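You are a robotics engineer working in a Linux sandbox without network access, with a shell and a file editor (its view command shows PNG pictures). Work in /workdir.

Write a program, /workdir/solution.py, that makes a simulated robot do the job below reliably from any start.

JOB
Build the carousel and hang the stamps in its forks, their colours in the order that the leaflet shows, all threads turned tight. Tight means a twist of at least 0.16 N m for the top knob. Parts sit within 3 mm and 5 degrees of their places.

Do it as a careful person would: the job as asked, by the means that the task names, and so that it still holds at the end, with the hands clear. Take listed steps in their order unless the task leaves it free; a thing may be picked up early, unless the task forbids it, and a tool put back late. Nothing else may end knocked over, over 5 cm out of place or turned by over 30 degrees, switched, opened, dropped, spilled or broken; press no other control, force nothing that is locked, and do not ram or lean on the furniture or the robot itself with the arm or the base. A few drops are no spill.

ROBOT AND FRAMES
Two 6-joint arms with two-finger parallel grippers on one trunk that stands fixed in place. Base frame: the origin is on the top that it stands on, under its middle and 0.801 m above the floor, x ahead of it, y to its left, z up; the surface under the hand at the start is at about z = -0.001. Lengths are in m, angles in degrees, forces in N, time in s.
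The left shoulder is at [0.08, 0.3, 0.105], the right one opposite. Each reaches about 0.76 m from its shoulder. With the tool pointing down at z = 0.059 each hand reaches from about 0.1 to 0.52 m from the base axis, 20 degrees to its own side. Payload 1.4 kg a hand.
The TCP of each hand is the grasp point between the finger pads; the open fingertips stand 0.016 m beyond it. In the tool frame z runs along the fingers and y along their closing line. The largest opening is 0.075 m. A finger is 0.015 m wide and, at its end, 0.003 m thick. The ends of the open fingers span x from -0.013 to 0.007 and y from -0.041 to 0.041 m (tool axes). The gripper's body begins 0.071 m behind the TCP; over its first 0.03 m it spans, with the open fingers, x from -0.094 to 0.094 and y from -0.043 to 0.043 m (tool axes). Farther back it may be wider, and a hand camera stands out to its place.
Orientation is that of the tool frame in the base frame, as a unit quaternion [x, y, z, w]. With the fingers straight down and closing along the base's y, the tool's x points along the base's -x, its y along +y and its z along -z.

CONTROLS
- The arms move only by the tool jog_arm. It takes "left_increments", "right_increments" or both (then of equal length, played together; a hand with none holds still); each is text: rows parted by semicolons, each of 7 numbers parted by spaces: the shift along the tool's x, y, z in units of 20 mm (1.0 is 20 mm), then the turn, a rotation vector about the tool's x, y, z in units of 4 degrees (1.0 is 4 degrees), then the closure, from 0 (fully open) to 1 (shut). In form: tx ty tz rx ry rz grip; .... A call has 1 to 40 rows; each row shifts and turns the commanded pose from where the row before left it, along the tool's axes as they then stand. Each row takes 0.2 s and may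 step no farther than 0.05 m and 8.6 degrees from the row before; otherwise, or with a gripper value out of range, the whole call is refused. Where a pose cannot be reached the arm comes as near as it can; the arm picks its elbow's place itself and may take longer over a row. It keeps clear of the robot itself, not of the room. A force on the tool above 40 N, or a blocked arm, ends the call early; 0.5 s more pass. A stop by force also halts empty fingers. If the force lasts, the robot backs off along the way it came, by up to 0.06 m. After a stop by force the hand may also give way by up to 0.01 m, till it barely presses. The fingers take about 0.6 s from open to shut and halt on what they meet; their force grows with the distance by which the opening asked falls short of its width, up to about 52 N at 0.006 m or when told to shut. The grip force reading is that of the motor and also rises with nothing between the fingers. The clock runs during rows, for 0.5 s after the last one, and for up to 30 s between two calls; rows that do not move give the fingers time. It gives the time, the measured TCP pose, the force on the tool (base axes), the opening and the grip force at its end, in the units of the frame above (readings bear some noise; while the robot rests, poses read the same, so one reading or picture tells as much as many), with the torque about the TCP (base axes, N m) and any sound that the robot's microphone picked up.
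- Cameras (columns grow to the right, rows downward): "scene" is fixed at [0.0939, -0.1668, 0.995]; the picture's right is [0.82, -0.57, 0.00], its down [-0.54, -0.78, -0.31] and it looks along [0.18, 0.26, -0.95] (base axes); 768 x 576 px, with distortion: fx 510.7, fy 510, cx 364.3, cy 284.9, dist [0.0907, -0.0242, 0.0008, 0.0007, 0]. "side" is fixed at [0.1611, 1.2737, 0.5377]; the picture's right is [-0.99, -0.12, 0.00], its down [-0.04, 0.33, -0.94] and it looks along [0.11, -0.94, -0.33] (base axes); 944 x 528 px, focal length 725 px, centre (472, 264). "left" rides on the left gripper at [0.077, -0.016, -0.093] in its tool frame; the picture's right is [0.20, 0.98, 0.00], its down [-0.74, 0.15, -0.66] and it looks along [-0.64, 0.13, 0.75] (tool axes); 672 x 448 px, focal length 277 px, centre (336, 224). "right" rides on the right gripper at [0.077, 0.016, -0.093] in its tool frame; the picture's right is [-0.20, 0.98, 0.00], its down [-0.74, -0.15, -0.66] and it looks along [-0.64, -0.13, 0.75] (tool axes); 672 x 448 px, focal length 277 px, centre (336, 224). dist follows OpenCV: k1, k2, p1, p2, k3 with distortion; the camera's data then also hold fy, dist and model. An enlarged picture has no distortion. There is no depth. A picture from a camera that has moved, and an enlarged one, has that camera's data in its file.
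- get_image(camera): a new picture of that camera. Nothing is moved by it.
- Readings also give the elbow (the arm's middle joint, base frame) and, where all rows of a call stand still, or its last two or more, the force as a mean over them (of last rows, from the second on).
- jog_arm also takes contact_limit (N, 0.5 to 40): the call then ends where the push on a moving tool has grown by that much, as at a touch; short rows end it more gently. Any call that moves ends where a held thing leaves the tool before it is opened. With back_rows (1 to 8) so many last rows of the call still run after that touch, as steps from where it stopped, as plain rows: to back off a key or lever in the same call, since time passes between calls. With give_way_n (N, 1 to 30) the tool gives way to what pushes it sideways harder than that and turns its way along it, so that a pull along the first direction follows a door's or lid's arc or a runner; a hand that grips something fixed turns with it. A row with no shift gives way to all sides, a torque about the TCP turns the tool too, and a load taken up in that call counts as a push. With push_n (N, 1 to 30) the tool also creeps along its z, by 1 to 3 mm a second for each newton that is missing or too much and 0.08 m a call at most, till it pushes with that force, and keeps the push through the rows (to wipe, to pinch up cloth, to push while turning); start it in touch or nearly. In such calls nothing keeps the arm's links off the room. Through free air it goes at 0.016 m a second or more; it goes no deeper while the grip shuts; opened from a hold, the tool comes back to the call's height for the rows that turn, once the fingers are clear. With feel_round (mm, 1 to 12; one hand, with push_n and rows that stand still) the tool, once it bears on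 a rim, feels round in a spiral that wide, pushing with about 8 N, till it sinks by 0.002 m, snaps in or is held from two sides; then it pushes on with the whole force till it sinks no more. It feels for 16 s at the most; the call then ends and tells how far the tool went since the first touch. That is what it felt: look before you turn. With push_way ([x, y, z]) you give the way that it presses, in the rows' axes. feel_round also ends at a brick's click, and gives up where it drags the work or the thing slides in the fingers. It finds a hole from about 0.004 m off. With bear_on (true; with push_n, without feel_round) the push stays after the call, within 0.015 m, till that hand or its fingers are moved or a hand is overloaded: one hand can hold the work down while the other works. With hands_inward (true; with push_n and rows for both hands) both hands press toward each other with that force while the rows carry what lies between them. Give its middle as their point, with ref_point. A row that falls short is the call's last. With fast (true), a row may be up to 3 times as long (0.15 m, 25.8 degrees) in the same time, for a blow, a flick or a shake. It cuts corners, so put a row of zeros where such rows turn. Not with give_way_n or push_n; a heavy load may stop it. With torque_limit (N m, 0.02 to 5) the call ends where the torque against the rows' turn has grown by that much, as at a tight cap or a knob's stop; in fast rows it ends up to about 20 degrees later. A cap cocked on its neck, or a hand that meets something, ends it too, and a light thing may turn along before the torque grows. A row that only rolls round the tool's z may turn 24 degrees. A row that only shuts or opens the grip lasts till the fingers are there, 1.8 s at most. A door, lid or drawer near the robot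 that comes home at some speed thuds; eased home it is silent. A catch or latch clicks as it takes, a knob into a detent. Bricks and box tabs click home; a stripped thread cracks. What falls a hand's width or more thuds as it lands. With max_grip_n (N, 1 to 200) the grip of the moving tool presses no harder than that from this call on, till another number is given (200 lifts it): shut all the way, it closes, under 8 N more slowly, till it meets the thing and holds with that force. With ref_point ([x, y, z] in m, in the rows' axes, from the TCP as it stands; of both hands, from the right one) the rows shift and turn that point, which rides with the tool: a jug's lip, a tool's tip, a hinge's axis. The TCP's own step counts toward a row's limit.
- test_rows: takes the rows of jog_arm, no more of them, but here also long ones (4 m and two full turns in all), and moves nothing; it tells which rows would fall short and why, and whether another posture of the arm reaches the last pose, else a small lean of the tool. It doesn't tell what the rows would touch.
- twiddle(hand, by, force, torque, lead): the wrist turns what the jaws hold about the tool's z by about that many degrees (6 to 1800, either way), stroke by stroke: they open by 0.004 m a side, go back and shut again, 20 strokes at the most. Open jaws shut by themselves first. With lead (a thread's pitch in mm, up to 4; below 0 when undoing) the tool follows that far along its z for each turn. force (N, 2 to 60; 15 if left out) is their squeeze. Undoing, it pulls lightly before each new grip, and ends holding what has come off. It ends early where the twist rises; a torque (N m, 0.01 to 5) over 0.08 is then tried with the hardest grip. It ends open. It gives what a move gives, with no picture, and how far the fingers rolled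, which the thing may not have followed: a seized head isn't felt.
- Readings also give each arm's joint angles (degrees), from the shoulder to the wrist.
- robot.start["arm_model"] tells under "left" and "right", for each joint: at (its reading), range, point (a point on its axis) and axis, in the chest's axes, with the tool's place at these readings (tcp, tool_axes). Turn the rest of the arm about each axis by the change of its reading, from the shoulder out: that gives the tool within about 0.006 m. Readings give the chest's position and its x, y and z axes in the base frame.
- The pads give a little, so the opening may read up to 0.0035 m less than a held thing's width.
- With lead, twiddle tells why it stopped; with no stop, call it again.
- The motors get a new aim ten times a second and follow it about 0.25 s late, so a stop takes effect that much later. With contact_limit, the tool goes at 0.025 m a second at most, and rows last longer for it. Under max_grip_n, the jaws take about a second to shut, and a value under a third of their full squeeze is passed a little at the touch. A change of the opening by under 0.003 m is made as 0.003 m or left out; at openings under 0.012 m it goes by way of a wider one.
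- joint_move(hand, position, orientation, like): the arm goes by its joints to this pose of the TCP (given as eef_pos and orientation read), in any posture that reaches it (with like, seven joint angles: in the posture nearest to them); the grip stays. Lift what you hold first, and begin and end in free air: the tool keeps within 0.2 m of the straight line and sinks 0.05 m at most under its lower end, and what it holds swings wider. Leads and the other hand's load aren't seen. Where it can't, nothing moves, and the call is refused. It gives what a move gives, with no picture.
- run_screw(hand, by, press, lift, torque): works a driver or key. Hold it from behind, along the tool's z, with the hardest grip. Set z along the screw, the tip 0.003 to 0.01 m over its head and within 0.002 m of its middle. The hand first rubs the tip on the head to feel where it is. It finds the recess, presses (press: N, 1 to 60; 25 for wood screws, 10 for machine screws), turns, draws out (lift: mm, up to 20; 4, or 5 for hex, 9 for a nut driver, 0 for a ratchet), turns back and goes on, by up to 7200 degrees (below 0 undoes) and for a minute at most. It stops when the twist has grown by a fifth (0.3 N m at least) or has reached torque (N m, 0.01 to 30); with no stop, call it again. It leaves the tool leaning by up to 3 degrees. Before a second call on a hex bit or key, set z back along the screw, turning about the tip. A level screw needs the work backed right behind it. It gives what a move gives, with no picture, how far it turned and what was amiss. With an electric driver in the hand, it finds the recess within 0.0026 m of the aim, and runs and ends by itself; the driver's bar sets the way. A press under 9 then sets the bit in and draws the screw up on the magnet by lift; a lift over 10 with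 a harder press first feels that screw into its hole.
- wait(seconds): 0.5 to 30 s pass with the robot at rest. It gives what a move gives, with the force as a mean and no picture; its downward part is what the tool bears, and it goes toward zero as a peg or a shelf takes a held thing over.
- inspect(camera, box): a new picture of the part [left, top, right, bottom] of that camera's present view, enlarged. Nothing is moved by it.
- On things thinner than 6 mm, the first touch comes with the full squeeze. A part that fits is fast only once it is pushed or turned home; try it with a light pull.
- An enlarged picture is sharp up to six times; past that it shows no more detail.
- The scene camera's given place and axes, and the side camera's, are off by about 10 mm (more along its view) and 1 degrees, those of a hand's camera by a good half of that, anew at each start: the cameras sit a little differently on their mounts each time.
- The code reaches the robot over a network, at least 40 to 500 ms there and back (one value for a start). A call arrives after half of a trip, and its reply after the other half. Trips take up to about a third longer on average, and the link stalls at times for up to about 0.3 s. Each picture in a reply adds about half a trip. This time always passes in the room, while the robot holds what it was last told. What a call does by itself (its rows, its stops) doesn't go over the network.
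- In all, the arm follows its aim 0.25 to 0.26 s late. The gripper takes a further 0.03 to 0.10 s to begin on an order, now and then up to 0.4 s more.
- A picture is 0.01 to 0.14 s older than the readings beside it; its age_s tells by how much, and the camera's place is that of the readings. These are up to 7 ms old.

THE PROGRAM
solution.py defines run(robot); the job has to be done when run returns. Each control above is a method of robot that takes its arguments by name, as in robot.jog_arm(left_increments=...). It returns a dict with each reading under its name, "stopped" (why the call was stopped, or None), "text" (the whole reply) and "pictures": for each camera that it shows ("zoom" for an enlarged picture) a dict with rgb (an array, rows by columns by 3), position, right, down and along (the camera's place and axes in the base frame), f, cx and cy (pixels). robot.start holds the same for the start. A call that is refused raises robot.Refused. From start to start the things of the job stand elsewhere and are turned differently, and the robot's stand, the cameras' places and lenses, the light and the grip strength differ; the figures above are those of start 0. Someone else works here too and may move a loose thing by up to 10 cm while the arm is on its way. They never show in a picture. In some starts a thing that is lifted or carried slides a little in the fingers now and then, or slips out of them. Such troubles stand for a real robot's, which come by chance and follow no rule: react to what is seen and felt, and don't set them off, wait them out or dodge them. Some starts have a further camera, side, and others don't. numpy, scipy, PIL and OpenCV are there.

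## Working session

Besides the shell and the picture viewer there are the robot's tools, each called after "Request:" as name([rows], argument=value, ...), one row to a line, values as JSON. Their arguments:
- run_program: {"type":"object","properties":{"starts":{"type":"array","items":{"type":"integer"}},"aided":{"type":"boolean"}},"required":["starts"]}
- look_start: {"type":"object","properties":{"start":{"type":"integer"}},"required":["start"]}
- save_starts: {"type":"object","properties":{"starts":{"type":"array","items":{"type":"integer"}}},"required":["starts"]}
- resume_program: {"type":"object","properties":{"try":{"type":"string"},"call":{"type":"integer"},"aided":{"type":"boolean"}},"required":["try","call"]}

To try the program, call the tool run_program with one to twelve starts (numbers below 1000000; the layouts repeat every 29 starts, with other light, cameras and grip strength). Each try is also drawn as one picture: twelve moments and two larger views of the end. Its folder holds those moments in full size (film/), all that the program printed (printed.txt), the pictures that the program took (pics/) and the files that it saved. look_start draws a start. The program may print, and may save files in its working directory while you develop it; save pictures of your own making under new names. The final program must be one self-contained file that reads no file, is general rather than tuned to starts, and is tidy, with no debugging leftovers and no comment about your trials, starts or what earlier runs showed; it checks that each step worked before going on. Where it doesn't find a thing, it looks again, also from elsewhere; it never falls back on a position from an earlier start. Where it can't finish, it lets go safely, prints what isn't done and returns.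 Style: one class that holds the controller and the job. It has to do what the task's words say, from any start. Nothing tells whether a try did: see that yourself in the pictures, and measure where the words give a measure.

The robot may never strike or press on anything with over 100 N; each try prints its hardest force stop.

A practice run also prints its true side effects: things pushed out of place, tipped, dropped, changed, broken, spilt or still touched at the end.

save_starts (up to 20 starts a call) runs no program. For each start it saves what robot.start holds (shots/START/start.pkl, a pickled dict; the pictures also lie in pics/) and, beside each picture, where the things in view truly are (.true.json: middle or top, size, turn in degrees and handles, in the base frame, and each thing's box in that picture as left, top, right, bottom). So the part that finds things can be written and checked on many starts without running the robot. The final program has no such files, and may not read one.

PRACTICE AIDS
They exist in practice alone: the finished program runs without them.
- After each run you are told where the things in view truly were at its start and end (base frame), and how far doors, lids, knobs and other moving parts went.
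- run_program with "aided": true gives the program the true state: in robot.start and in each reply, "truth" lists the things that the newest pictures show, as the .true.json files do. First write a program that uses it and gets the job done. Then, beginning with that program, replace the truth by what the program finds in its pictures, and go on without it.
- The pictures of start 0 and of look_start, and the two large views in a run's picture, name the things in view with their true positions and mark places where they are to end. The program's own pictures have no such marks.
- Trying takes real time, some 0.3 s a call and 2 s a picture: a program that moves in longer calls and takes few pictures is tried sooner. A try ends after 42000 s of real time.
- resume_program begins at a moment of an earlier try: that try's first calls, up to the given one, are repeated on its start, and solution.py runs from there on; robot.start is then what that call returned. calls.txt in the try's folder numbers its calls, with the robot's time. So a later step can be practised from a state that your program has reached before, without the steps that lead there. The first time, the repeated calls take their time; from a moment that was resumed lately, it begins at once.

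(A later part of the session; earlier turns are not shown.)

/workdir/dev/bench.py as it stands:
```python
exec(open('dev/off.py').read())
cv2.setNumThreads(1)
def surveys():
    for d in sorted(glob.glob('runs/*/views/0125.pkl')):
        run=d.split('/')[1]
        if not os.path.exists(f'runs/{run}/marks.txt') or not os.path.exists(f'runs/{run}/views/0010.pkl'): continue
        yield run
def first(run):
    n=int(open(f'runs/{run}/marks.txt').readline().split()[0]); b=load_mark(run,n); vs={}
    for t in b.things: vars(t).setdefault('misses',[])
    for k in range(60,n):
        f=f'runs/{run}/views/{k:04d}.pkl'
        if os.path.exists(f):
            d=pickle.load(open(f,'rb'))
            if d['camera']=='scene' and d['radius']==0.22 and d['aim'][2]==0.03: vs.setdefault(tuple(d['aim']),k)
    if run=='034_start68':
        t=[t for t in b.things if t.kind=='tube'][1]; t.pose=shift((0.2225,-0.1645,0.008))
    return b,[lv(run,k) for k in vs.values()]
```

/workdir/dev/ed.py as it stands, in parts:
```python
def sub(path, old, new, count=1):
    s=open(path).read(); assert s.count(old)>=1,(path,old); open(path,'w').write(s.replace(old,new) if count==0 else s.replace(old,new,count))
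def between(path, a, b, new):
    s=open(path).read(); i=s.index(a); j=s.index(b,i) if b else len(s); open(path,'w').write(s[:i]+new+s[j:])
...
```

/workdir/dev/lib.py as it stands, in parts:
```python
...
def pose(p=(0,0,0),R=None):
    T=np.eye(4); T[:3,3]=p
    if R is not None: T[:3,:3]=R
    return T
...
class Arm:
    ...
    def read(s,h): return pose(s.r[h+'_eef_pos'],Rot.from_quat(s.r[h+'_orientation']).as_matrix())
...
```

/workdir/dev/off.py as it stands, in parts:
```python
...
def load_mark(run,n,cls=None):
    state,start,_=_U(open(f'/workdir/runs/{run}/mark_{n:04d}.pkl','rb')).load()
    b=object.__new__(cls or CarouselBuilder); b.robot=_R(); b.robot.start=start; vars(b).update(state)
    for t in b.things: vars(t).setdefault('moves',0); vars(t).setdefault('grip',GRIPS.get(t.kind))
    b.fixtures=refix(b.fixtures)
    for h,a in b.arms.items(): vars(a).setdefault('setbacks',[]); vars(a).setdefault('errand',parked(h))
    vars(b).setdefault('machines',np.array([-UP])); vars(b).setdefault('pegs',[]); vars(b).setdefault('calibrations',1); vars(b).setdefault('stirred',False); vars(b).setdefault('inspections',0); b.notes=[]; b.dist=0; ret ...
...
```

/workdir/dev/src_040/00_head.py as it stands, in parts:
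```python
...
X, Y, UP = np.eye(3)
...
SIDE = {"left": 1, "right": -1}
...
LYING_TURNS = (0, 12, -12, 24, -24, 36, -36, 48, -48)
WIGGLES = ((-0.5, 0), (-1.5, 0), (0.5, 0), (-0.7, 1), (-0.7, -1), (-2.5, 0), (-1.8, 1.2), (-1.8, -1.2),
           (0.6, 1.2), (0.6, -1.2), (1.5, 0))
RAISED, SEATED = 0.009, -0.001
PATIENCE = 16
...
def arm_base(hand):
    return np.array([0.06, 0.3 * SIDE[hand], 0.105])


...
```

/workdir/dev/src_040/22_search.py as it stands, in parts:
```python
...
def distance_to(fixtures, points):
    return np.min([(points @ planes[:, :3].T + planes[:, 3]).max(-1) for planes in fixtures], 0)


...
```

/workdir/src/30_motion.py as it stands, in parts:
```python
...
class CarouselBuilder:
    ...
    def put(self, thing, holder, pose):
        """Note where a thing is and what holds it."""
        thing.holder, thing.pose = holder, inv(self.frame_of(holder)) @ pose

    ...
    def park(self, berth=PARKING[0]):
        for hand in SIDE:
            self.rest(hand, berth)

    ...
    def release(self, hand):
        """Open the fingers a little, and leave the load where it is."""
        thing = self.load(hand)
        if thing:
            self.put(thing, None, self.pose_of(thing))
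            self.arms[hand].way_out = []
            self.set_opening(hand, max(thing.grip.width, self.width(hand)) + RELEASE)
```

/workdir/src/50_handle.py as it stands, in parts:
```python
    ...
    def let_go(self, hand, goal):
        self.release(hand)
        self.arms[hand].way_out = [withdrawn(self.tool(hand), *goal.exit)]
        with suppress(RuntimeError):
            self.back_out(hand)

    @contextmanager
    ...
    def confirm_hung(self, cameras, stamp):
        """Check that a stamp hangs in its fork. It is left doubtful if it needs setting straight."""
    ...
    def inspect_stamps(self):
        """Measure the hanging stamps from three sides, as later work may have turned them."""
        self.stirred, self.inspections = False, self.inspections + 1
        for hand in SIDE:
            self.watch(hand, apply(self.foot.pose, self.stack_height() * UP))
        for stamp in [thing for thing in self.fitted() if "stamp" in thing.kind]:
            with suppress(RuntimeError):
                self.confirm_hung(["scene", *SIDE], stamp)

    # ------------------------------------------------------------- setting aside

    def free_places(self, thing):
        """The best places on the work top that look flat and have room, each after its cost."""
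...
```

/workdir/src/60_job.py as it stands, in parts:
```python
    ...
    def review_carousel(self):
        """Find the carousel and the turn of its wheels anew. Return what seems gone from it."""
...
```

View /workdir/dev/m1.png

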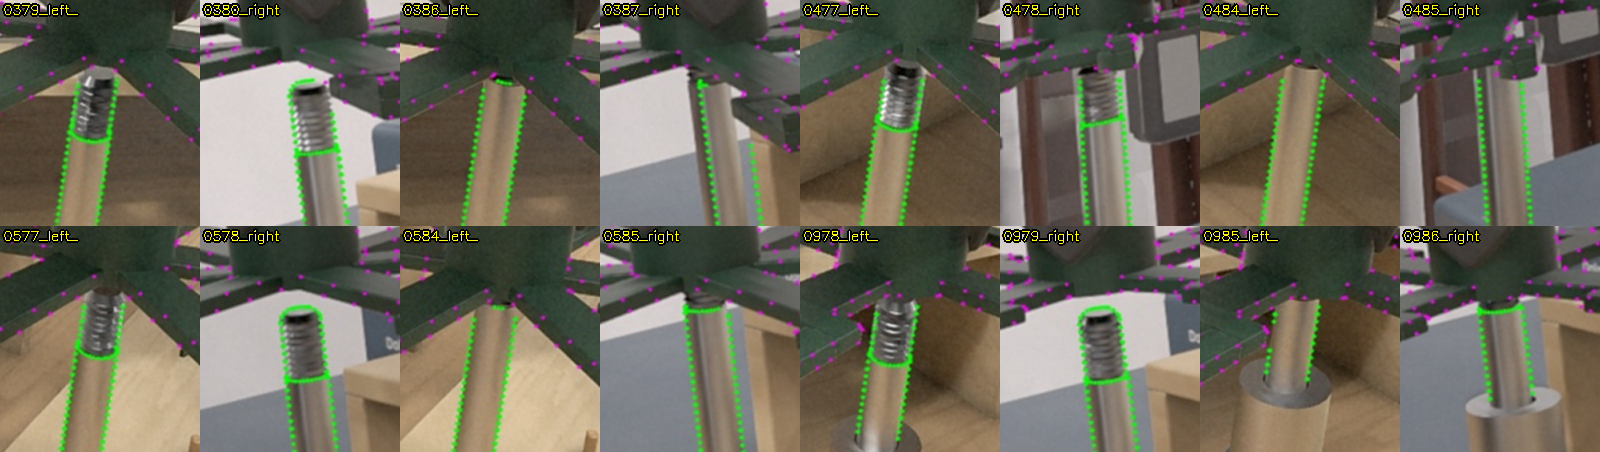

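```bash
cd /workdir && cat > /tmp/p.py <<'E'
exec(open('/workdir/dev/ed.py').read())
between(H,"WIGGLES = ","RAISED, SEATED",'''WIGGLES = ((-0.7, 0), (-1.5, 0), (-1.1, 0.7), (-1.1, -0.7), (0.3, 0), (-2.3, 0), (-2, 0.8), (-2, -0.8),
           (-0.1, 1), (-0.1, -1), (-1.1, 1.6), (-1.1, -1.6), (-3.2, 0), (1.3, 0))
''')
sub(N,'''        if thing:
            self.put(thing, thing.holder, pose)''','''        if thing in seen:
            self.put(thing, thing.holder, pose)''')
sub(P,'''        self.stirred, self.inspections = False, self.inspections + 1
''','''        self.stirred, self.inspections = False, self.inspections + 1
        self.park()
        self.review_carousel()
''')
sub(P,'''            with suppress(RuntimeError):
                self.confirm_hung(["scene", *SIDE], stamp)
''','''            try:
                self.confirm_hung(["scene", *SIDE], stamp)
            except RuntimeError:
                stamp.pose = stamp.goal.seat
''')
E
python3 /tmp/p.py; grep -n -A3 "^WIGGLES" src/00_head.py; grep -n "def desk_fixtures" -A16 src/*.py | cut -d- -f3-; cat > /tmp/j.py <<'E'
exec(open('/workdir/dev/bench.py').read())
for r in sorted(glob.glob('runs/03[5-7]*')+glob.glob('runs/044*'),key=lambda r:int(r.split('start')[1])%29):
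    r=r[5:]; b=load_mark(r,int(open(f'runs/{r}/marks.txt').read().split()[0])); p=b.foot.pose[:3,3]
    print(r,int(r.split('start')[1])%29,(p*1000).round(),[round(1000*float(distance_to(b.fixtures,p+u*UP))) for u in (0.1,0.135,0.2)],[round(1000*(norm(p-arm_base(h))-0.148)) for h in SIDE])
E
python3 /tmp/j.py
```

```text
101:WIGGLES = ((-0.7, 0), (-1.5, 0), (-1.1, 0.7), (-1.1, -0.7), (0.3, 0), (-2.3, 0), (-2, 0.8), (-2, -0.8),
102-           (-0.1, 1), (-0.1, -1), (-1.1, 1.6), (-1.1, -1.6), (-3.2, 0), (1.3, 0))
103-RAISED, SEATED = 0.009, -0.001
104-PATIENCE = 16
src/22_search.py:316:def desk_fixtures(drawing):
    """The leaflet on its riser, the machines beside it and the shelf, from the drawing's frame."""
    edge = apply(drawing, (0.125 - drawing[2, 3]) / drawing[2, 1] * Y)
    pose = shift(edge * (1, 1, 0)) @ turn(UP, bearing(-drawing[:3, 2]))
    sheet = np.array([(x, y, z) for x, z in ((0, 125), (175, 430), (250, 125)) for y in (-120, 310)])
    riser = [block((-29, 250), (-154, 350), (125, 141)), block((-29, 250), (-154, -135), (0, 141)),
             block((-29, 250), (332, 350), (0, 141))]
    machines = [block((5, 400), (-900, -154), (0, 110)), block((-10, 400), (350, 900), (0, 45))]
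    shelf = [block((160, 400), (-900, 900), (0, 500)), block((-30, 400), (-900, 900), (500, 800))]
    return [planes_of(part, pose) for part in [sheet] + riser + machines + shelf]


def distance_to(fixtures, points):
    return np.min([(points @ planes[:, :3].T + planes[:, 3]).max(-1) for planes in fixtures], 0)


def row_of_balls(start, end, radius, count):
044_start87 0 [464.  92.  -0.] [29, 29, 59] [319, 425]
036_start88 1 [379. 102.  -2.] [127, 133, 133] [242, 376]
036_start90 3 [312. 156.   5.] [163, 171, 171] [159, 383]
037_start119 3 [313. 156.   2.] [160, 169, 169] [161, 383]
037_start63 5 [269. 165.  -2.] [121, 127, 127] [123, 373]
035_start92 5 [315. 208.  20.] [131, 131, 131] [136, 427]
044_start121 5 [320. 215.  -1.] [122, 127, 127] [145, 438]
035_start64 6 [301. 117.  17.] [160, 160, 160] [167, 341]
036_start94 7 [281. 179.  -0.] [166, 177, 177] [125, 390]
037_start95 8 [317. -28.   3.] [148, 155, 155] [281, 240]
035_start66 8 [318. -28.  -1.] [147, 155, 155] [282, 241]
044_start96 9 [322. 230.  -0.] [138, 144, 144] [143, 453]
035_start68 10 [305. 149.   1.] [157, 166, 166] [158, 375]
044_start97 10 [306. 151.  -0.] [156, 165, 165] [158, 376]
044_start98 11 [262. 128.  -1.] [160, 163, 164] [137, 337]
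037_start99 12 [352. 107.  -2.] [130, 137, 137] [218, 364]
035_start70 12 [351. 108.   3.] [133, 138, 138] [215, 364]
036_start100 13 [307. 230.  11.] [120, 120, 120] [125, 444]
037_start100 13 [351. 234.  -0.] [72, 72, 72] [168, 469]
```

```bash
cd /workdir && ls && ls src dev | head -100 && wc -l src/*.py && awk 'length>104 {print FILENAME": "FNR": "length}' src/*.py; cat dev/build.sh
```

```text
__pycache__
dev
pics
runs
shots
solution.py
src
start0
dev:
F
FT
L
R
S
align.py
bench.py
build.sh
cal.py
caltest.py
dims.py
e1.py
e10.py
e11.py
e12.py
e13.py
e14.py
e15.py
e2.py
e3.py
e4.py
e5.py
e6.py
e7.py
e8.py
e9.py
ed.py
fake.py
fh.pkl
fiterr.py
harness.py
jl.py
lag.py
lib.py
m1.png
m2.png
m_s.png
m_w.png
mont.py
off.py
p2c.py
pl.py
pm.py
raw.py
rect.py
regress.py
res.sh
rodre.py
sfm.py
src_017
src_018
src_021
src_028
src_034
src_035
src_036
src_040
summ.py
tsurvey.py

src:
00_head.py
10_shapes.py
20_vision.py
22_search.py
25_calib.py
30_motion.py
40_sense.py
50_handle.py
60_job.py
   300 src/00_head.py
   205 src/10_shapes.py
   197 src/20_vision.py
   365 src/22_search.py
   130 src/25_calib.py
   304 src/30_motion.py
   263 src/40_sense.py
   558 src/50_handle.py
   199 src/60_job.py
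  2521 total
#!/bin/bash
# usage: build.sh [experiment.py]
cd /workdir
if [ -z "$1" ]; then cat src/*.py > solution.py; else cat src/*.py dev/harness.py "$@" > solution.py; fi
python3 -m py_compile solution.py && wc -l solution.py
```

```bash
cd /workdir && cat src/60_job.py
```

```text
    # --------------------------------------------------------------------- the job

    def prepare(self):
        """Calibrate, read the leaflet and find the kit."""
        points = self.calibrate()
        self.machines = machines_in(self.look("scene", 0.4 * X, 0.7))
        self.order = self.read_leaflet(points)
        for wheel, colours in self.order.items():
            for colour in colours:
                self.new_thing(wheel.replace("wheel", "stamp"), colour)
        for kind, paint in PARTS:
            self.new_thing(kind, paint)
        self.take_stock()

    def shows(self, view, thing):
        """Whether a view shows a thing where it is believed to be; None if that place is hidden."""
        match = self.match(view, thing)
        painted = has_its_paint(view, thing, match.pose, self.screens(view, thing))
        return painted and bool(match.score > SEEN)

    def find_turn(self, view, wheel):
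        """Turn the belief about a wheel till it, with its stamps, agrees best with a view."""
        def merit(angle):
            with self.supposing(wheel, self.foot, self.pose_of(wheel) @ turn(UP, angle)):
                guesses = [(thing, *rough_match(view, thing.kind, self.pose_of(thing), (), 0.004))
                           for thing in [wheel] + self.held_by(wheel)]
            return 0.1 * (abs(angle) < 20) + sum(score * (1 + bool(has_its_paint(view, thing, pose)))
                                                 for thing, score, pose in guesses)

        wheel.pose = upright(wheel.pose) @ turn(UP, max(range(-180, 180, 3), key=merit))

    def review_carousel(self):
        """Find the carousel and the turn of its wheels anew. Return what seems gone from it."""
        wheels = [thing for thing in self.fitted() if thing.kind in FORKS]
        for _ in range(2):
            middle = apply(self.foot.pose, 0.1 * UP)
            view = self.look("scene", middle, 0.125)
            for wheel in wheels:
                self.find_turn(view, wheel)
            seen = self.measure(["scene"], None, [self.foot] + wheels, middle, 0.125)
            if seen or not self.find(self.foot, self.tiles()):
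                break
            self.foot.pose = shift(self.foot.pose[:3, 3] * (1, 1, 0))
        return [thing for thing in self.fitted() if (thing.doubtful and not self.shows(view, thing))
                or ("stamp" in thing.kind and self.shows(view, thing) is False)]

    def outlooks(self):
        """Sets of views of the work top: the scene camera's, then those of the hands' cameras."""
        for berth in PARKING:
            self.park(berth)
            yield self.tiles()
        for hand, outward in product(SIDE, (55, 20, -15, -50)):
            self.rest(OTHER[hand])
            postures = [posture(hand, outward, *shape) for shape in OUTLOOKS]
            joints = next((joints for joints in postures if self.route(hand, joints)
                           and self.clearance(hand, joints, self.obstacles(hand)) > 0.03), None)
            if joints is not None and not self.load(hand):
                self.go(hand, joints, FULL_OPENING)
                base, way = arm_base(hand) * (1, 1, 0), heading(outward * SIDE[hand])
                yield [self.look(hand, base + reach * way, 0.15) for reach in (0.2, 0.33, 0.48)]

    def take_stock(self):
        """Find the carousel and all loose things anew.

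        A thing that is hidden counts as being where it was last seen, unless it was missed there.
        """
        self.park()
        before = {thing.number: thing.pose for thing in self.known()
                  if not (thing.holder or thing.misses) and thing.pose[2, 3] < BOARD + PEGS}
        sought = self.loose() + self.review_carousel()
        for thing in self.loose():
            thing.pose = None
        for views in self.outlooks():
            sought = [thing for thing in sought if not self.find(thing, views)]
            for thing in list(sought):
                pose = before.get(thing.number)
                if pose is not None and self.allows(thing, apply(pose, KINDS[thing.kind].spot * UP)):
                    thing.pose = pose
                    sought.remove(thing)
            if views[0].camera == "scene":
                self.note_pegs(views)
            if all(thing.holder and not thing.doubtful for thing in sought):
                break
        for thing in sought:
            thing.misses = thing.misses[-1:]
        self.unseen, self.floor, self.caution = sought, PEGS, 0
        self.unchecked = sorted(self.known(), key=lambda thing: not is_lying(thing.pose))

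    def steps_left(self):
        steps = list(STEPS)
        for thing in self.fitted():
            steps.remove(thing.kind)
        return steps

    def fit_one(self, kind):
        """Take the next action that brings a thing of a kind nearer to its place."""
        things = [thing for thing in self.known() if thing.kind == kind and thing not in self.fitted()]
        loads = list(filter(None, map(self.load, SIDE)))
        if not things:
            raise RuntimeError(f"a {kind} is nowhere to be seen")
        plans = [self.plan(thing, self.goals(thing)) for thing in loads or things if thing in things]
        plan = min(filter(None, plans), key=lambda plan: plan.cost, default=None)
        if plan is None:
            moved = any(self.set_aside(thing, thing in things) for thing in loads or things)
            if not (moved or any(map(self.make_room, loads or things))):
                raise RuntimeError(f"the {things[0].name} cannot be brought to its place")
        elif plan.goal.spin:
            if not self.spin_wheel(plan.goal.wheel, plan.goal.spin):
                raise RuntimeError(f"the {plan.goal.wheel.name} cannot be turned")
        elif not loads:
            self.pick(plan)
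        elif kind in STACK:
            self.slide_on(plan.thing, plan.goal)
        else:
            self.hang(plan.thing, plan.goal)

    def settle_doubt(self, thing):
        """Look again at a part on the rod, or set a hanging stamp straight."""
        if thing.kind in STACK:
            for hand in SIDE:
                self.watch(hand, self.rod_top())
            self.confirm_on_rod(list(SIDE), thing)
        else:
            self.straighten(thing)

    def tidy_up(self):
        """Move a thing that lies, is cramped or would get out of reach. Tell whether there was one."""
        while self.unchecked and not any(map(self.load, SIDE)):
            thing = self.unchecked.pop(0)
            if thing.holder or thing.kind in FORKS or thing.moves > 3:
                continue
            if thing is self.foot:
                if len(self.fitted()) < 2 and self.headroom(thing.pose[:3, 3]) < WHEEL_ROOM:
                    thing.moves += 1
                    self.shift_foot()
                    return True
            elif is_lying(thing.pose) or not self.stays_in_reach(thing):
                thing.moves += 1
                if self.set_aside(thing):
                    self.unchecked.insert(0, thing)
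                    return True
        return False

    def act(self):
        """Take the next action. Tell whether there was anything left to do."""
        doubtful = [thing for thing in self.fitted() if thing.doubtful]
        step = next(iter(self.steps_left()), "")
        if not self.order:
            self.prepare()
        elif doubtful:
            self.settle_doubt(doubtful[0])
        elif self.part("knob") in self.fitted() and not self.tight:
            self.screw_down()
        elif self.stirred and self.inspections < 2 and "stamp" not in step:
            self.inspect_stamps()
        elif not step:
            return False
        elif not self.tidy_up():
            self.fit_one(step)
        return True

    def build(self):
        """Work through the leaflet's steps. Take stock after any trouble, and at the end."""
        actions, unsure = Counter(), False
        while max(actions.values(), default=0) < PATIENCE:
            actions[len(self.steps_left())] += 1
            try:
                if unsure and self.order:
                    self.take_stock()
                busy = self.act()
                if unsure and not busy:
                    return
                unsure = not busy
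            except self.troubles as trouble:
                print(f"Looking again: {trouble}.")
                unsure = True
                for arm in self.arms.values():
                    arm.setbacks.append(arm.errand)

    def finish(self):
        """Put down what is still held, move the hands clear and tell what is not done."""
        for hand in SIDE:
            with suppress(*self.troubles):
                if self.load(hand):
                    self.set_aside(self.load(hand))
            with suppress(*self.troubles):
                self.rest(hand)
        undone = [f"{count} x {kind} not fitted" for kind, count in Counter(self.steps_left()).items()]
        undone += [f"the {thing.name} is not surely in its place" for thing in self.fitted()
                   if thing.doubtful or thing in self.unseen]
        undone += ["the knob is not tight"] * (not self.tight)
        print("Not done: " + "; ".join(undone) + "." if undone else "The carousel is built and filled.")


def run(robot):
    builder = CarouselBuilder(robot)
    builder.build()
    builder.finish()
```

```bash
cd /workdir && cat src/50_handle.py
```

```text
    # ------------------------------------------------------------------- planning

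    def stack_height(self):
        return BOSS + sum(STACK[thing.kind] for thing in self.held_by(self.foot))

    def rod_goals(self, thing):
        """Where a part may be let go on the rod: as low as the gripper's body allows."""
        height, period = self.stack_height(), KINDS[thing.kind].period or 10
        falls = [ROD_TOP - 0.004 - height] if thing.kind == "knob" else np.arange(0.001, 0.056, 0.006)
        first = bearing(self.foot.pose[:3, 3] - arm_base("left")) + period / 2
        return [Record(pose=shift(self.foot.pose[:3, 3] + (height + fall) * UP) @ turn(UP, first + yaw),
                       cost=fall / 0.01 + abs(wrap(yaw, period)) / 10, spin=0,
                       entry=(ROD_TOP + 0.018 - height - fall) * UP, exit=(0.06, 0.005))
                for yaw in range(0, 360, 10) for fall in falls if height + fall < ROD_TOP - 0.003]

    def fork_goals(self, stamp):
        """Where a stamp may be hung, each with the spin that its wheel needs beforehand."""
        wheel = self.part(stamp.kind.replace("stamp", "wheel"))
        colours, period = self.order[wheel.kind], KINDS[wheel.kind].period
        forks, spins, goals = range(0, 360, period), [0], []
        for other in self.held_by(wheel):
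            steps = colours.index(stamp.paint) - colours.index(other.paint)
            forks, spins = [other.goal.fork + steps * period], range(-150, 181, 30)
        bother = 30 if in_hand(stamp) else 4
        for fork, spin, side in product(forks, spins, (90, -90)):
            seat = shift(FORK_RADIUS[wheel.kind] * heading(fork) + (PLATE - UNDER_HEAD) * UP)
            seat = seat @ turn(UP, fork + side)
            frame = upright(self.pose_of(wheel)) @ turn(UP, spin)
            goals.append(Record(pose=frame @ seat, cost=bother * bool(spin) + abs(spin) / 50, spin=spin,
                                entry=0.034 * frame[:3, :3] @ heading(fork) + RAISED * UP,
                                exit=(0.025, 0.03), wheel=wheel, fork=fork, seat=seat))
        return goals

    def goals(self, thing):
        return self.rod_goals(thing) if thing.kind in STACK else self.fork_goals(thing)

    def plan(self, thing, goals, any_grip=True):
        """The best hand, grasp and goal for bringing a thing to one of the goals, or None."""
        if in_hand(thing):
            as_held = 0, 0, self.tool(thing.holder), thing.pose
            return self.plan_with(thing, goals, thing.grip, [as_held])
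        pose = self.pose_of(thing)
        plans = (self.plan_with(thing, goals, grip, grasps_for(thing.kind, pose, grip))
                 for grip in grips_for(thing.kind, pose)[:None if any_grip and not thing.holder else 1])
        return next(filter(None, plans), None)

    def plan_with(self, thing, goals, grip, ways):
        """The cheapest way to take a grip and reach a goal with room all round, or None."""
        @lru_cache(maxsize=None)
        def obstacles(hand, spin):
            body = goals[0].wheel if spin else self.foot
            with self.supposing(body, body.holder, self.pose_of(body) @ turn(UP, spin)):
                return self.obstacles(hand, [thing], True)

        @lru_cache(maxsize=None)
        def crowding(hand, joints, opening, spin, grasp):
            load = grasp is not None and Record(kind=thing.kind, pose=grasps[grasp])
            gap = self.clearance(hand, np.array(joints), obstacles(hand, spin), opening, load)
            return (max(0.018 - gap, 0) / 0.007) ** 2 if gap > (0.003 if held else 0.0055) else np.inf

        held, best = in_hand(thing), Record(cost=np.inf)
        reaches = lru_cache(maxsize=None)(self.reaches)
        grasp_costs, openings, tools, grasps = map(np.array, zip(*ways))
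        taking = np.array([picking_path(tool) for tool in tools])
        seats = np.array([goal.pose for goal in goals]) @ inv(grasps)[:, None]
        entries = np.array([shift(goal.entry) for goal in goals])
        placing = np.stack([seats, entries @ seats, withdrawn(seats, *goals[0].exit)], 2)
        goal_costs = obliqueness(seats, entries[:, :3, 3]) + [goal.cost for goal in goals]
        for hand in [thing.holder] if held else [hand for hand in SIDE if not self.load(hand)]:
            take, place = self.joints_for(hand, taking), self.joints_for(hand, placing)
            costs = (strain(place, 4 * held) + self.dislike(hand, place)).max(-1) + goal_costs
            if not held:
                costs += (grasp_costs + (strain(take) + self.dislike(hand, take)).max(-1))[:, None]
            for i, j in zip(*np.unravel_index(np.argsort(costs, axis=None), costs.shape)):
                cost = costs[i, j]
                if cost >= best.cost:
                    break
                approach = [] if held else take[i]
                checks = [(joints, openings[i], 0, None) for joints in approach]
                checks += [(joints, grip.width + RELEASE, goals[j].spin, grasp)
                           for joints, grasp in zip(place[i, j], (None, i, None))]
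                for joints, *state in checks:
                    if cost < best.cost:
                        cost += crowding(hand, tuple(joints.round(1)), *state)
                if cost < best.cost and all(reaches(hand, tuple(joints)) for joints in approach[::-1]):
                    best = Record(cost=cost, hand=hand, thing=thing, tool=tools[i], grasp=grasps[i],
                                  grip=grip, opening=openings[i], goal=goals[j])
        return best if best.cost < np.inf else None

    # -------------------------------------------------------------------- picking

    def see(self, hand, thing):
        """Measure a thing with a hand's camera. Tell whether it was there."""
        shape = shape_of(thing.kind)
        point = apply(self.pose_of(thing), shape.middle)
        return bool(self.measure([hand], thing, [], point, min(shape.size + 0.018, 0.075)))

    def pick(self, plan, lift=0.04):
        """Take a thing as planned and lift it."""
        hand, thing, arm, grip = plan.hand, plan.thing, self.arms[plan.hand], plan.grip
        thing.grip = grip
        self.rest(OTHER[hand])
        self.go(hand, self.joints_for(hand, picking_path(plan.tool)[0]), plan.opening)
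        self.put(thing, thing.holder, plan.tool @ plan.grasp)
        spot = apply(self.pose_of(thing), grip.height * UP)
        for stage in (1, 2):
            if not self.see(hand, thing):
                thing.misses.append(apply(self.pose_of(thing), KINDS[thing.kind].spot * UP))
                raise RuntimeError(f"the {thing.name} is not where it was")
            path = picking_path(shift(apply(self.pose_of(thing), grip.height * UP) - spot) @ plan.tool)
            arm.way_out = path[stage - 1::-1]
            if not self.steer(hand, path[stage], slack=3 - stage):
                raise RuntimeError(f"the hand met something on its way to the {thing.name}")
        self.set_opening(hand, 0)
        if not self.holds(hand, thing):
            self.set_opening(hand, plan.opening)
            raise RuntimeError(f"the fingers missed the {thing.name}")
        self.put(thing, hand, self.pose_of(thing))
        thing.misses, arm.way_out = [], [shift(lift * UP) @ path[2]]
        self.back_out(hand)
        if not self.see(hand, thing):
            raise RuntimeError(f"the {thing.name} lies askew in the fingers")

    def let_go(self, hand, goal):
        self.release(hand)
        self.arms[hand].way_out = [withdrawn(self.tool(hand), *goal.exit)]
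        with suppress(RuntimeError):
            self.back_out(hand)

    @contextmanager
    def placing(self, thing, goal):
        """Carry a thing to a goal's entry. Let go at the end, also if it slipped in by itself."""
        hand = thing.holder
        self.rest(OTHER[hand])
        self.go(hand, self.joints_for(hand, shift(goal.entry) @ goal.pose @ inv(thing.pose)))
        try:
            yield hand
        except RuntimeError:
            if self.load(hand):
                raise
        self.let_go(hand, goal)

    # ------------------------------------------------------------ parts on the rod

    def rod_top(self):
        return apply(self.foot.pose, ROD_TOP * UP)

    def watch(self, hand, point):
        """Bring a free hand's camera to where it sees a point from nearby."""
        outward = SIDE[hand] * bearing(point - arm_base(hand))
        obstacles, distance, choices = self.obstacles(hand), norm((point - arm_base(hand))[:2]), []
        gaps, asides, tilts = (0.15, 0.19, 0.23, 0.11), (0, 15, -15, 30, -30, 42), (48, 40, 56)
        for gap, aside, tilt in product(gaps, asides, tilts):
            joints = posture(hand, outward + aside, max(distance - gap, 0.15), point[2] + 0.035, tilt)
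            room = self.clearance(hand, joints, obstacles, FULL_OPENING)
            if joint_margin(joints) > 4 and room > 0.02:
                faults = np.abs([gap - 0.16, aside, tilt - 47, max(0.04 - room, 0)])
                cost = sum(faults / (0.03, 20, 20, 0.004)) + self.dislike(hand, joints)
                choices.append((cost, tuple(joints)))
        for _, joints in sorted(choices)[:6]:
            with suppress(RuntimeError):
                return self.go(hand, np.array(joints), FULL_OPENING)

    def on_axis(self, thing, height):
        """The tool's pose that holds its load on the rod's axis at a height."""
        on_foot = upright(inv(self.foot.pose) @ self.pose_of(thing))
        on_foot[:3, 3] = height * UP
        return self.foot.pose @ on_foot @ inv(thing.pose)

    def sight_rod(self, hand, thing):
        """Measure a held part against the rod's top, and return its pose in the foot's frame."""
        below = self.held_by(self.foot) if thing.kind == "knob" else []
        parts = [self.foot] + [other for other in below if other.kind == "small wheel"]
        seen = self.measure([hand, OTHER[hand]], thing, parts, self.rod_top(), 0.055)
        if thing not in seen or len(seen) < 2:
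            raise RuntimeError(f"the {thing.name} is not seen at the rod")
        return inv(self.foot.pose) @ self.pose_of(thing)

    def centre_over_rod(self, hand, thing):
        """Bring a held part's bore right over the rod's top."""
        for number in range(8):
            seen = self.sight_rod(hand, thing)
            if number and norm(seen[:2, 3]) < (0.7 + 0.1 * number) * MM and lean(seen) < 1.2:
                return
            self.steer(hand, self.on_axis(thing, ROD_TOP + 0.005), 0.003)
        raise RuntimeError(f"the {thing.name} does not come to rest over the rod")

    def let_down(self, hand, thing, low, stride):
        """Lower a part along the rod. Where it catches, lift it and try a little to one side."""
        high, left = self.height_of(thing), self.tool(hand)[:3, 1]
        for ahead, aside in WIGGLES:
            wiggle = shift((aside * left + ahead * np.cross(left, UP)) * MM)
            for height in np.linspace(high, low, int(abs(high - low) / stride) + 2):
                went = self.glide(hand, wiggle @ self.on_axis(thing, height), stride / 2)
                if not went or self.height_of(thing) > height + 0.0025 + stride / 6:
                    high = self.height_of(thing) + 0.005
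                    break
            else:
                return True
        return False

    def slide_on(self, thing, goal):
        """Put a held part over the rod and let it down to its place."""
        low = (goal.pose - self.foot.pose)[2, 3]
        with self.placing(thing, goal) as hand:
            self.watch(OTHER[hand], self.rod_top())
            self.centre_over_rod(hand, thing)
            self.arms[hand].way_out = [shift(0.012 * UP) @ self.tool(hand)]
            self.let_down(hand, thing, max(low, ROD_TOP - 0.008), 0.0035)
            seen = self.sight_rod(hand, thing)
            if seen[2, 3] > max(low, ROD_TOP - 0.006) + 0.003 or norm(seen[:2, 3]) > 0.0025:
                raise RuntimeError(f"the {thing.name} did not go over the rod")
            for height, stride in ((SHOULDER - 0.006, 0.0035), (low, 0.015)):
                if low < ROD_TOP - 0.008 and not self.let_down(hand, thing, max(low, height), stride):
                    if self.height_of(thing) > min(low + 0.02, SHOULDER - 0.004):
                        raise RuntimeError(f"the {thing.name} sticks on the rod")
        self.put_on_rod(thing, ROD_TOP - 0.005 if thing.kind == "knob" else self.stack_height())
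        self.confirm_on_rod([hand, OTHER[hand]], thing)

    def put_on_rod(self, thing, height):
        self.put(thing, self.foot, upright(self.pose_of(thing)))
        thing.pose[:3, 3] = height * UP

    def confirm_on_rod(self, cameras, thing):
        """Check that one of the cameras sees a part on the rod where it is believed to sit."""
        height, thing.doubtful = thing.pose[2, 3], True
        for camera in cameras:
            view = self.look(camera, apply(self.pose_of(thing), STACK[thing.kind] * UP), 0.055)
            match = self.match(view, thing)
            if match.score > 0.52 and norm(match.step[:3]) < 0.009 and lean(match.pose) < 6:
                self.put(thing, self.foot, match.pose)
                self.put_on_rod(thing, height)
                thing.doubtful = False
                return
        raise RuntimeError(f"the {thing.name} is not in its place")

    # ------------------------------------------------------------------- the knob

    def at_knob(self, facing, tilt, up=0):
        point = apply(self.pose_of(self.part("knob")), (GRIPS["knob"].height + up) * UP)
        return tool_pose(point, facing, tilt) @ inv(shift(GRIPS["knob"].point))

    def best_stroke(self):
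        """The hand, the tilt and the clockwise facings of the longest stroke on the knob."""
        strokes = []
        for hand, tilt in product(SIDE, (28, 34, 40, 46)):
            obstacles = self.obstacles(hand, [self.part("knob")], True)
            middle, facings = bearing(self.foot.pose[:3, 3] - arm_base(hand)), set()
            for way in (1, -1):
                for facing in middle + way * np.arange(0, 61, 7.5):
                    joints, above = (self.joints_for(hand, self.at_knob(facing, tilt, up))
                                     for up in (0, 0.03))
                    if (min(joint_margin(joints), joint_margin(above) + 5) < 8
                            or self.clearance(hand, joints, obstacles, 0.04) < 0.012):
                        break
                    facings.add(facing)
            reach = norm(self.foot.pose[:3, 3] - arm_base(hand))
            strokes.append((len(facings) - tilt / 20 - 5 * reach, hand, tilt, sorted(facings)[::-1]))
        _, hand, tilt, facings = max(strokes)
        if len(facings) < 5:
            raise RuntimeError("the knob cannot be reached for turning")
        return hand, tilt, facings

    def thread_left(self, hand):
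        """Measure the carousel's place, and how high the knob still stands over the small wheel."""
        knob, wheel = self.part("knob"), self.part("small wheel")
< truncated lines 268-277 >
... read, one for every so many rows.
        """
        knob, twists = self.part("knob"), []
        self.steer(hand, self.at_knob(facings[0], tilt), slack=1.4)
        self.set_opening(hand, 0)
        gripped = self.holds(hand, knob)
        postures = [self.joints_for(hand, self.at_knob(facing, tilt)) for facing in facings]
        if gripped:
            aims = [pressing(hand, joints, push) for joints in postures]
            self.play(hand, aims[:1], 0.005)
            for first in range(1, len(aims), rows):
                self.play(hand, aims[first:first + rows], 0.06)
                twists.append(self.reply[hand + "_torque"][2])
            self.play(hand, postures[-1:], 0.005)
        self.set_opening(hand, IDLE_OPENING)
        if not gripped:
            raise RuntimeError("the fingers missed the knob")
        return twists

    def screw_down(self):
        """Turn the knob home, stroke by stroke, till it takes well over the twist asked for."""
        hand, tilt, facings = self.best_stroke()
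        arm, running = self.arms[hand], []
        self.rest(OTHER[hand])
        self.go(hand, self.joints_for(hand, self.at_knob(facings[0], tilt, 0.03)))
        arm.way_out = [self.tool(hand)]
        for _ in range(70):
            left, friction = self.thread_left(hand), np.percentile(running or [0], 40)
            if len(running) > 3 and running[-1] > friction + 0.75 * TIGHT:
                slowly = np.linspace(facings[0], facings[0] - 18, 7)
                twist = np.median(self.stroke(hand, tilt, slowly, 11, 1)[2:]) - friction
                self.glide(hand, self.at_knob(facings[0], tilt))
                if twist > 1.6 * TIGHT:
                    self.tight = min(left, self.thread_left(hand)) < 0.002
                    break
            running += self.stroke(hand, tilt, facings, 6, len(facings) if left > 0.0015 else 4)
            way_back = [self.joints_for(hand, self.at_knob(facing, tilt)) for facing in facings[::-1]]
            self.play(hand, way_back, 0.06)
        self.back_out(hand)
        if not self.tight:
            raise RuntimeError("the knob does not go tight")

    # ------------------------------------------------------------------ the stamps

    def at_fork(self, stamp, goal, out, up):
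        """The tool's pose that holds a stamp so far outside and above its seat."""
        wheel = self.pose_of(goal.wheel)
        head = upright(wheel @ goal.seat @ shift(UNDER_HEAD * UP))
        away = out * unit(wheel[:3, :3] @ heading(goal.fork) * (1, 1, 0)) + up * UP
        return shift(away) @ head @ shift(-UNDER_HEAD * UP) @ inv(stamp.pose)

    def sight_fork(self, cameras, stamp, goal):
        """Measure a stamp against its wheel, and return the step from its seat to where it is."""
        head = shift(UNDER_HEAD * UP)
        point = (apply(self.pose_of(stamp), 0.036 * UP) * 2 + self.pose_of(goal.wheel)[:3, 3]) / 3
        if len(self.measure(cameras, stamp, [goal.wheel], point, 0.07)) < 2:
            raise RuntimeError(f"the {stamp.name} is not seen at the {goal.wheel.name}")
        return offset(goal.seat @ head, inv(self.pose_of(goal.wheel)) @ self.pose_of(stamp) @ head)

    def lower_into_fork(self, hand, stamp, goal):
        self.arms[hand].way_out = [self.at_fork(stamp, goal, out, RAISED) for out in (0, 0.034)]
        self.sight_fork([hand], stamp, goal)
        self.steer(hand, self.at_fork(stamp, goal, SEATED, 0.003), 0.003)
        self.glide(hand, self.at_fork(stamp, goal, SEATED, 0.0005), 0.002)

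    def put_in_fork(self, stamp, goal):
        self.put(stamp, goal.wheel, self.pose_of(stamp))
        stamp.goal, stamp.doubtful = goal, True

    def confirm_hung(self, cameras, stamp):
        """Check that a stamp hangs in its fork. It is left doubtful if it needs setting straight."""
        goal = stamp.goal
        miss = self.sight_fork(cameras, stamp, goal)
        if norm(miss[:3]) > 0.016:
            raise RuntimeError(f"the {stamp.name} is not in its fork")
        camera = inv(self.pose_of(goal.wheel)) @ self.camera_pose(cameras[0])
        sight = apply(stamp.pose, UNDER_HEAD * UP) - camera[:3, 3]
        outward = (miss[:3] - sight * miss[2] / min(sight[2], -0.03)) @ heading(goal.fork)
        errors = outward / 0.0025, norm(miss[:3]) / 0.006, norm(miss[3:5]) / 4, abs(miss[5]) / 3.3
        stamp.doubtful = max(errors) > 1 + 0.15 * stamp.rounds
        stamp.rounds += stamp.doubtful

    def hang(self, stamp, goal):
        """Slide a held stamp's neck into its fork from outside, and let its head down on it."""
        with self.placing(stamp, goal) as hand:
            for _ in range(2):
                if abs(self.sight_fork([hand], stamp, goal)[:3] @ heading(goal.fork + 90)) > 0.016:
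                    raise RuntimeError(f"the {goal.wheel.name} has turned")
                self.steer(hand, self.at_fork(stamp, goal, 0.025, RAISED), 0.004)
            self.arms[hand].way_out = [self.tool(hand)]
            self.glide(hand, self.at_fork(stamp, goal, 0.0015, RAISED), 0.003)
            self.lower_into_fork(hand, stamp, goal)
        self.put_in_fork(stamp, goal)
        self.stirred, self.inspections = True, 0
        self.confirm_hung([hand], stamp)

    def leading_plan(self, stamp, spin):
        return self.plan(stamp, [goal for goal in self.fork_goals(stamp)
                                 if goal.spin == spin and goal.seat[:3, 0] @ stamp.pose[:3, 0] > 0])

    def lead_round(self, stamps, spin):
        """Take one of the hanging stamps, spin its wheel by it and set it straight in its fork."""
        plans = [self.leading_plan(stamp, spin) for stamp in stamps]
        plan = min(filter(None, plans), key=lambda plan: plan.cost, default=None)
        if plan is None:
            return False
        hand, stamp, goal = plan.hand, plan.thing, plan.goal
        try:
            self.pick(plan, 0.005)
            self.sight_fork([hand], stamp, goal)
            if not self.plan(stamp, [goal]):
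                raise RuntimeError(f"the {stamp.name} has turned in the fingers")
            start, axis = self.at_fork(stamp, goal, 0.0025, 0.005), self.foot.pose[:3, 3]
            self.play(hand, [self.joints_for(hand, turn(UP, angle, axis) @ start)
                             for angle in np.linspace(0, spin, abs(spin) // 3 + 1)])
            place = (inv(self.pose_of(goal.wheel)) @ self.pose_of(stamp))[:3, 3]
            goal.wheel.pose = goal.wheel.pose @ turn(UP, bearing(place) - goal.fork)
            self.lower_into_fork(hand, stamp, goal)
        finally:
            self.let_go(hand, goal)
            self.put_in_fork(stamp, goal)
        self.confirm_hung([hand], stamp)
        return True

    def spin_wheel(self, wheel, spin):
        """Spin a wheel by an angle, or as far toward it as one grasp allows. Tell whether one did."""
        self.stirred = True
        spins = [int(np.clip(spin, -most, most)) for most in (90, 60, 30)]
        return any(self.lead_round(self.held_by(wheel), spin) for spin in spins)

    def straighten(self, stamp):
        """Set a hanging stamp straight, or spin it toward where a hand can do so."""
        def within_reach(spin):
            with self.supposing(wheel, self.foot, self.pose_of(wheel) @ turn(UP, spin)):
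                return self.leading_plan(stamp, 0)

        wheel = stamp.holder
        if not self.lead_round([stamp], 0):
            spin = next(filter(within_reach, (60, -60, 90, -90, 120, -120, 150, -150, 180)), None)
            if not (spin and self.spin_wheel(wheel, spin)):
                stamp.doubtful = False

    def inspect_stamps(self):
        """Measure the hanging stamps from three sides, as later work may have turned them."""
        self.stirred, self.inspections = False, self.inspections + 1
        self.park()
        self.review_carousel()
        for hand in SIDE:
            self.watch(hand, apply(self.foot.pose, self.stack_height() * UP))
        for stamp in [thing for thing in self.fitted() if "stamp" in thing.kind]:
            try:
                self.confirm_hung(["scene", *SIDE], stamp)
            except RuntimeError:
                stamp.pose = stamp.goal.seat

    # ------------------------------------------------------------- setting aside

    def free_places(self, thing):
        """The best places on the work top that look flat and have room, each after its cost."""
        size = shape_of(thing.kind).size
        grid = np.array(list(product(np.arange(0.16, 0.42, 0.02), np.arange(-0.42, 0.5, 0.02), [0.0])))
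        tree = cKDTree(np.vstack([apply(self.pose_of(other), shape_of(other.kind).cloud)[:, :2]
                                  for other in self.known() if other is not thing]))
        room = np.min([tree.query(grid[:, :2])[0], norm(grid - self.foot.pose[:3, 3], axis=1) - 0.09]
                      + [distance_to(self.fixtures, grid + up * UP) for up in (0, 0.13)], 0) - size
        self.park()
        uneven = uneven_places(self.look("scene", np.array([0.28, 0.04, 0]), 0.45))
        flat = np.array([cKDTree(points[::3]).query(grid)[0] for points in uneven])
        costs = (np.maximum(0.1 - room, 0) / 0.015 + norm(grid - (0.25, 0, 0), axis=1) / 0.08
                 + (1, 2, 3) @ (np.maximum(size + 0.02 - flat, 0) / 0.025 + 4 * (flat < 0.022)))
        places = []
        for k in np.argsort(costs):
            if room[k] > 0.015 and all(norm(grid[k] - other) > 0.08 for _, other in places):
                places.append((costs[k], grid[k]))
        return places[:6]

    def table_goals(self, thing, places, rest):
        """The ways to set a thing down at the places. Laying it adds the cost of standing it up."""
        goals, lying = [], is_lying(rest)
        for (cost, place), yaw in product(places, range(0, 360, 20 if lying else 10)):
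            goals.append(table_goal(shift(place + BOARD * UP) @ turn(UP, yaw) @ rest, cost))
            if lying:
                with self.supposing(thing, None, goals[-1].pose):
                    plan = self.plan(thing, self.table_goals(thing, [(0, place)], np.eye(4)), False)
                goals[-1].cost += plan.cost if plan else 30
        return goals

    def set_aside(self, thing, to_be_fitted=False):
        """Stand a thing at a free place, if asked at one from which it can be fitted.

        What cannot be stood up at once is laid there. Tell whether it could be done.
        """
        def fits_from(place):
            with self.supposing(thing, None, shift(place)):
                if to_be_fitted:
                    return self.plan(thing, self.goals(thing))
                return self.stays_in_reach(thing)

        if not thing.holder and not self.can_lift(thing):
            return False
        places = self.free_places(thing)
        places = [pair for pair in places if fits_from(pair[1])] or places * bool(thing.holder)
        kind, pose = thing.kind, self.pose_of(thing)
        tipped = turn(self.frame_of(thing.holder)[:3, 1], -90 * (lean(pose) > 140)) @ pose
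        rests = [np.eye(4), nearest_rest(kind, tipped), set_down(kind, pose)]
        if kind == "knob" and is_lying(pose):
            rests.insert(1, set_down(kind, turn(np.cross(UP, pose[:3, 2]), RIGHTING) @ upright(pose)))
        for rest in rests if places else ():
            goals = self.table_goals(thing, places, rest)
            plan = self.plan(thing, goals)
            if plan:
                if not thing.holder:
                    self.pick(plan)
                self.put_down(thing, (self.plan(thing, goals) or plan).goal)
                return True
        return False

    def make_room(self, thing):
        """Set aside a neighbour that may be in the way of lifting a thing. Tell whether one was."""
        def gap(other):
            places = [apply(self.pose_of(one), shape_of(one.kind).middle) for one in (thing, other)]
            return norm(places[0] - places[1])

        others = [other for other in self.loose()
                  if other.pose is not None and other is not thing and other.kind not in FORKS]
        return not thing.holder and any(self.set_aside(other) for other in sorted(others, key=gap)
                                        if gap(other) < 0.12)

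    def can_lift(self, thing):
        return bool(self.plan(thing, [table_goal(self.pose_of(thing), 0, 0)]))

    def stays_in_reach(self, thing):
        """Whether a loose thing can still be lifted when the carousel has grown to its full size."""
        sweep = self.new_thing("sweep", None)
        sweep.pose = self.foot.pose
        try:
            return self.can_lift(thing)
        finally:
            self.things.remove(sweep)

    def put_down(self, thing, goal):
        """Lower a held thing till the work top bears it, and let go."""
        with self.placing(thing, goal) as hand:
            self.see(hand, thing)
            for height in np.arange(0.005, -0.015, -0.002):
                tool = shift(height * UP) @ goal.pose @ inv(thing.pose)
                self.glide(hand, tool, 0.005)
                if height < 0 and self.tool(hand)[2, 3] > tool[2, 3] + 0.0025:
                    break
        if lean(thing.pose) < 2 * RIGHTING:
            thing.pose = upright(thing.pose)
        if not self.see(hand, thing):
            raise RuntimeError(f"the {thing.name} did not stay where it was put")

    def headroom(self, places):
        """How much room a carousel has at the places, from the fixtures and the arms' shoulders."""
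        return np.min([distance_to(self.fixtures, places + up * UP) for up in (0.1, 0.135, 0.2)]
                      + [norm(places - arm_base(hand), axis=-1) - 0.148 for hand in SIDE], 0)

    def shift_foot(self):
        """Take the foot by its rod and stand it nearby, on a flat place with room for the wheels."""
        foot, here, ticks = self.foot, self.foot.pose[:3, 3], np.linspace(-0.1, 0.1, 21)
        self.park()
        view, grid = self.look("scene", here, 0.2), here + block(ticks, ticks, [0])
        uneven = uneven_places(view)[2]
        uneven = uneven[~hidden(uneven, view.eye, "foot", foot.pose, 0.008)]
        bumps = cKDTree(uneven).query_ball_point(grid, 0.066, return_length=True)
        lack = np.maximum(1.3 * WHEEL_ROOM - self.headroom(grid), 0)
        costs = np.sqrt(bumps) + lack / 0.004 + norm(grid - here, axis=1) / 0.02
        goals = [table_goal(shift(grid[k]), costs[k], 0.04) for k in costs.argsort()[:8]]
        plan = self.plan(foot, goals)
        if plan is None:
            raise RuntimeError("the foot is cramped and cannot be moved")
        try:
            self.pick(plan, 0.012)
            tool = shift(plan.goal.pose[:3, 3] - here) @ plan.tool
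            self.steer(plan.hand, shift(0.003 * UP) @ tool, 0.004)
            self.glide(plan.hand, shift(-0.003 * UP) @ tool, 0.002)
        finally:
            self.let_go(plan.hand, plan.goal)
            foot.pose = shift(apply(foot.pose, foot.grip.height * UP) * (1, 1, 0))
        self.take_stock()
```

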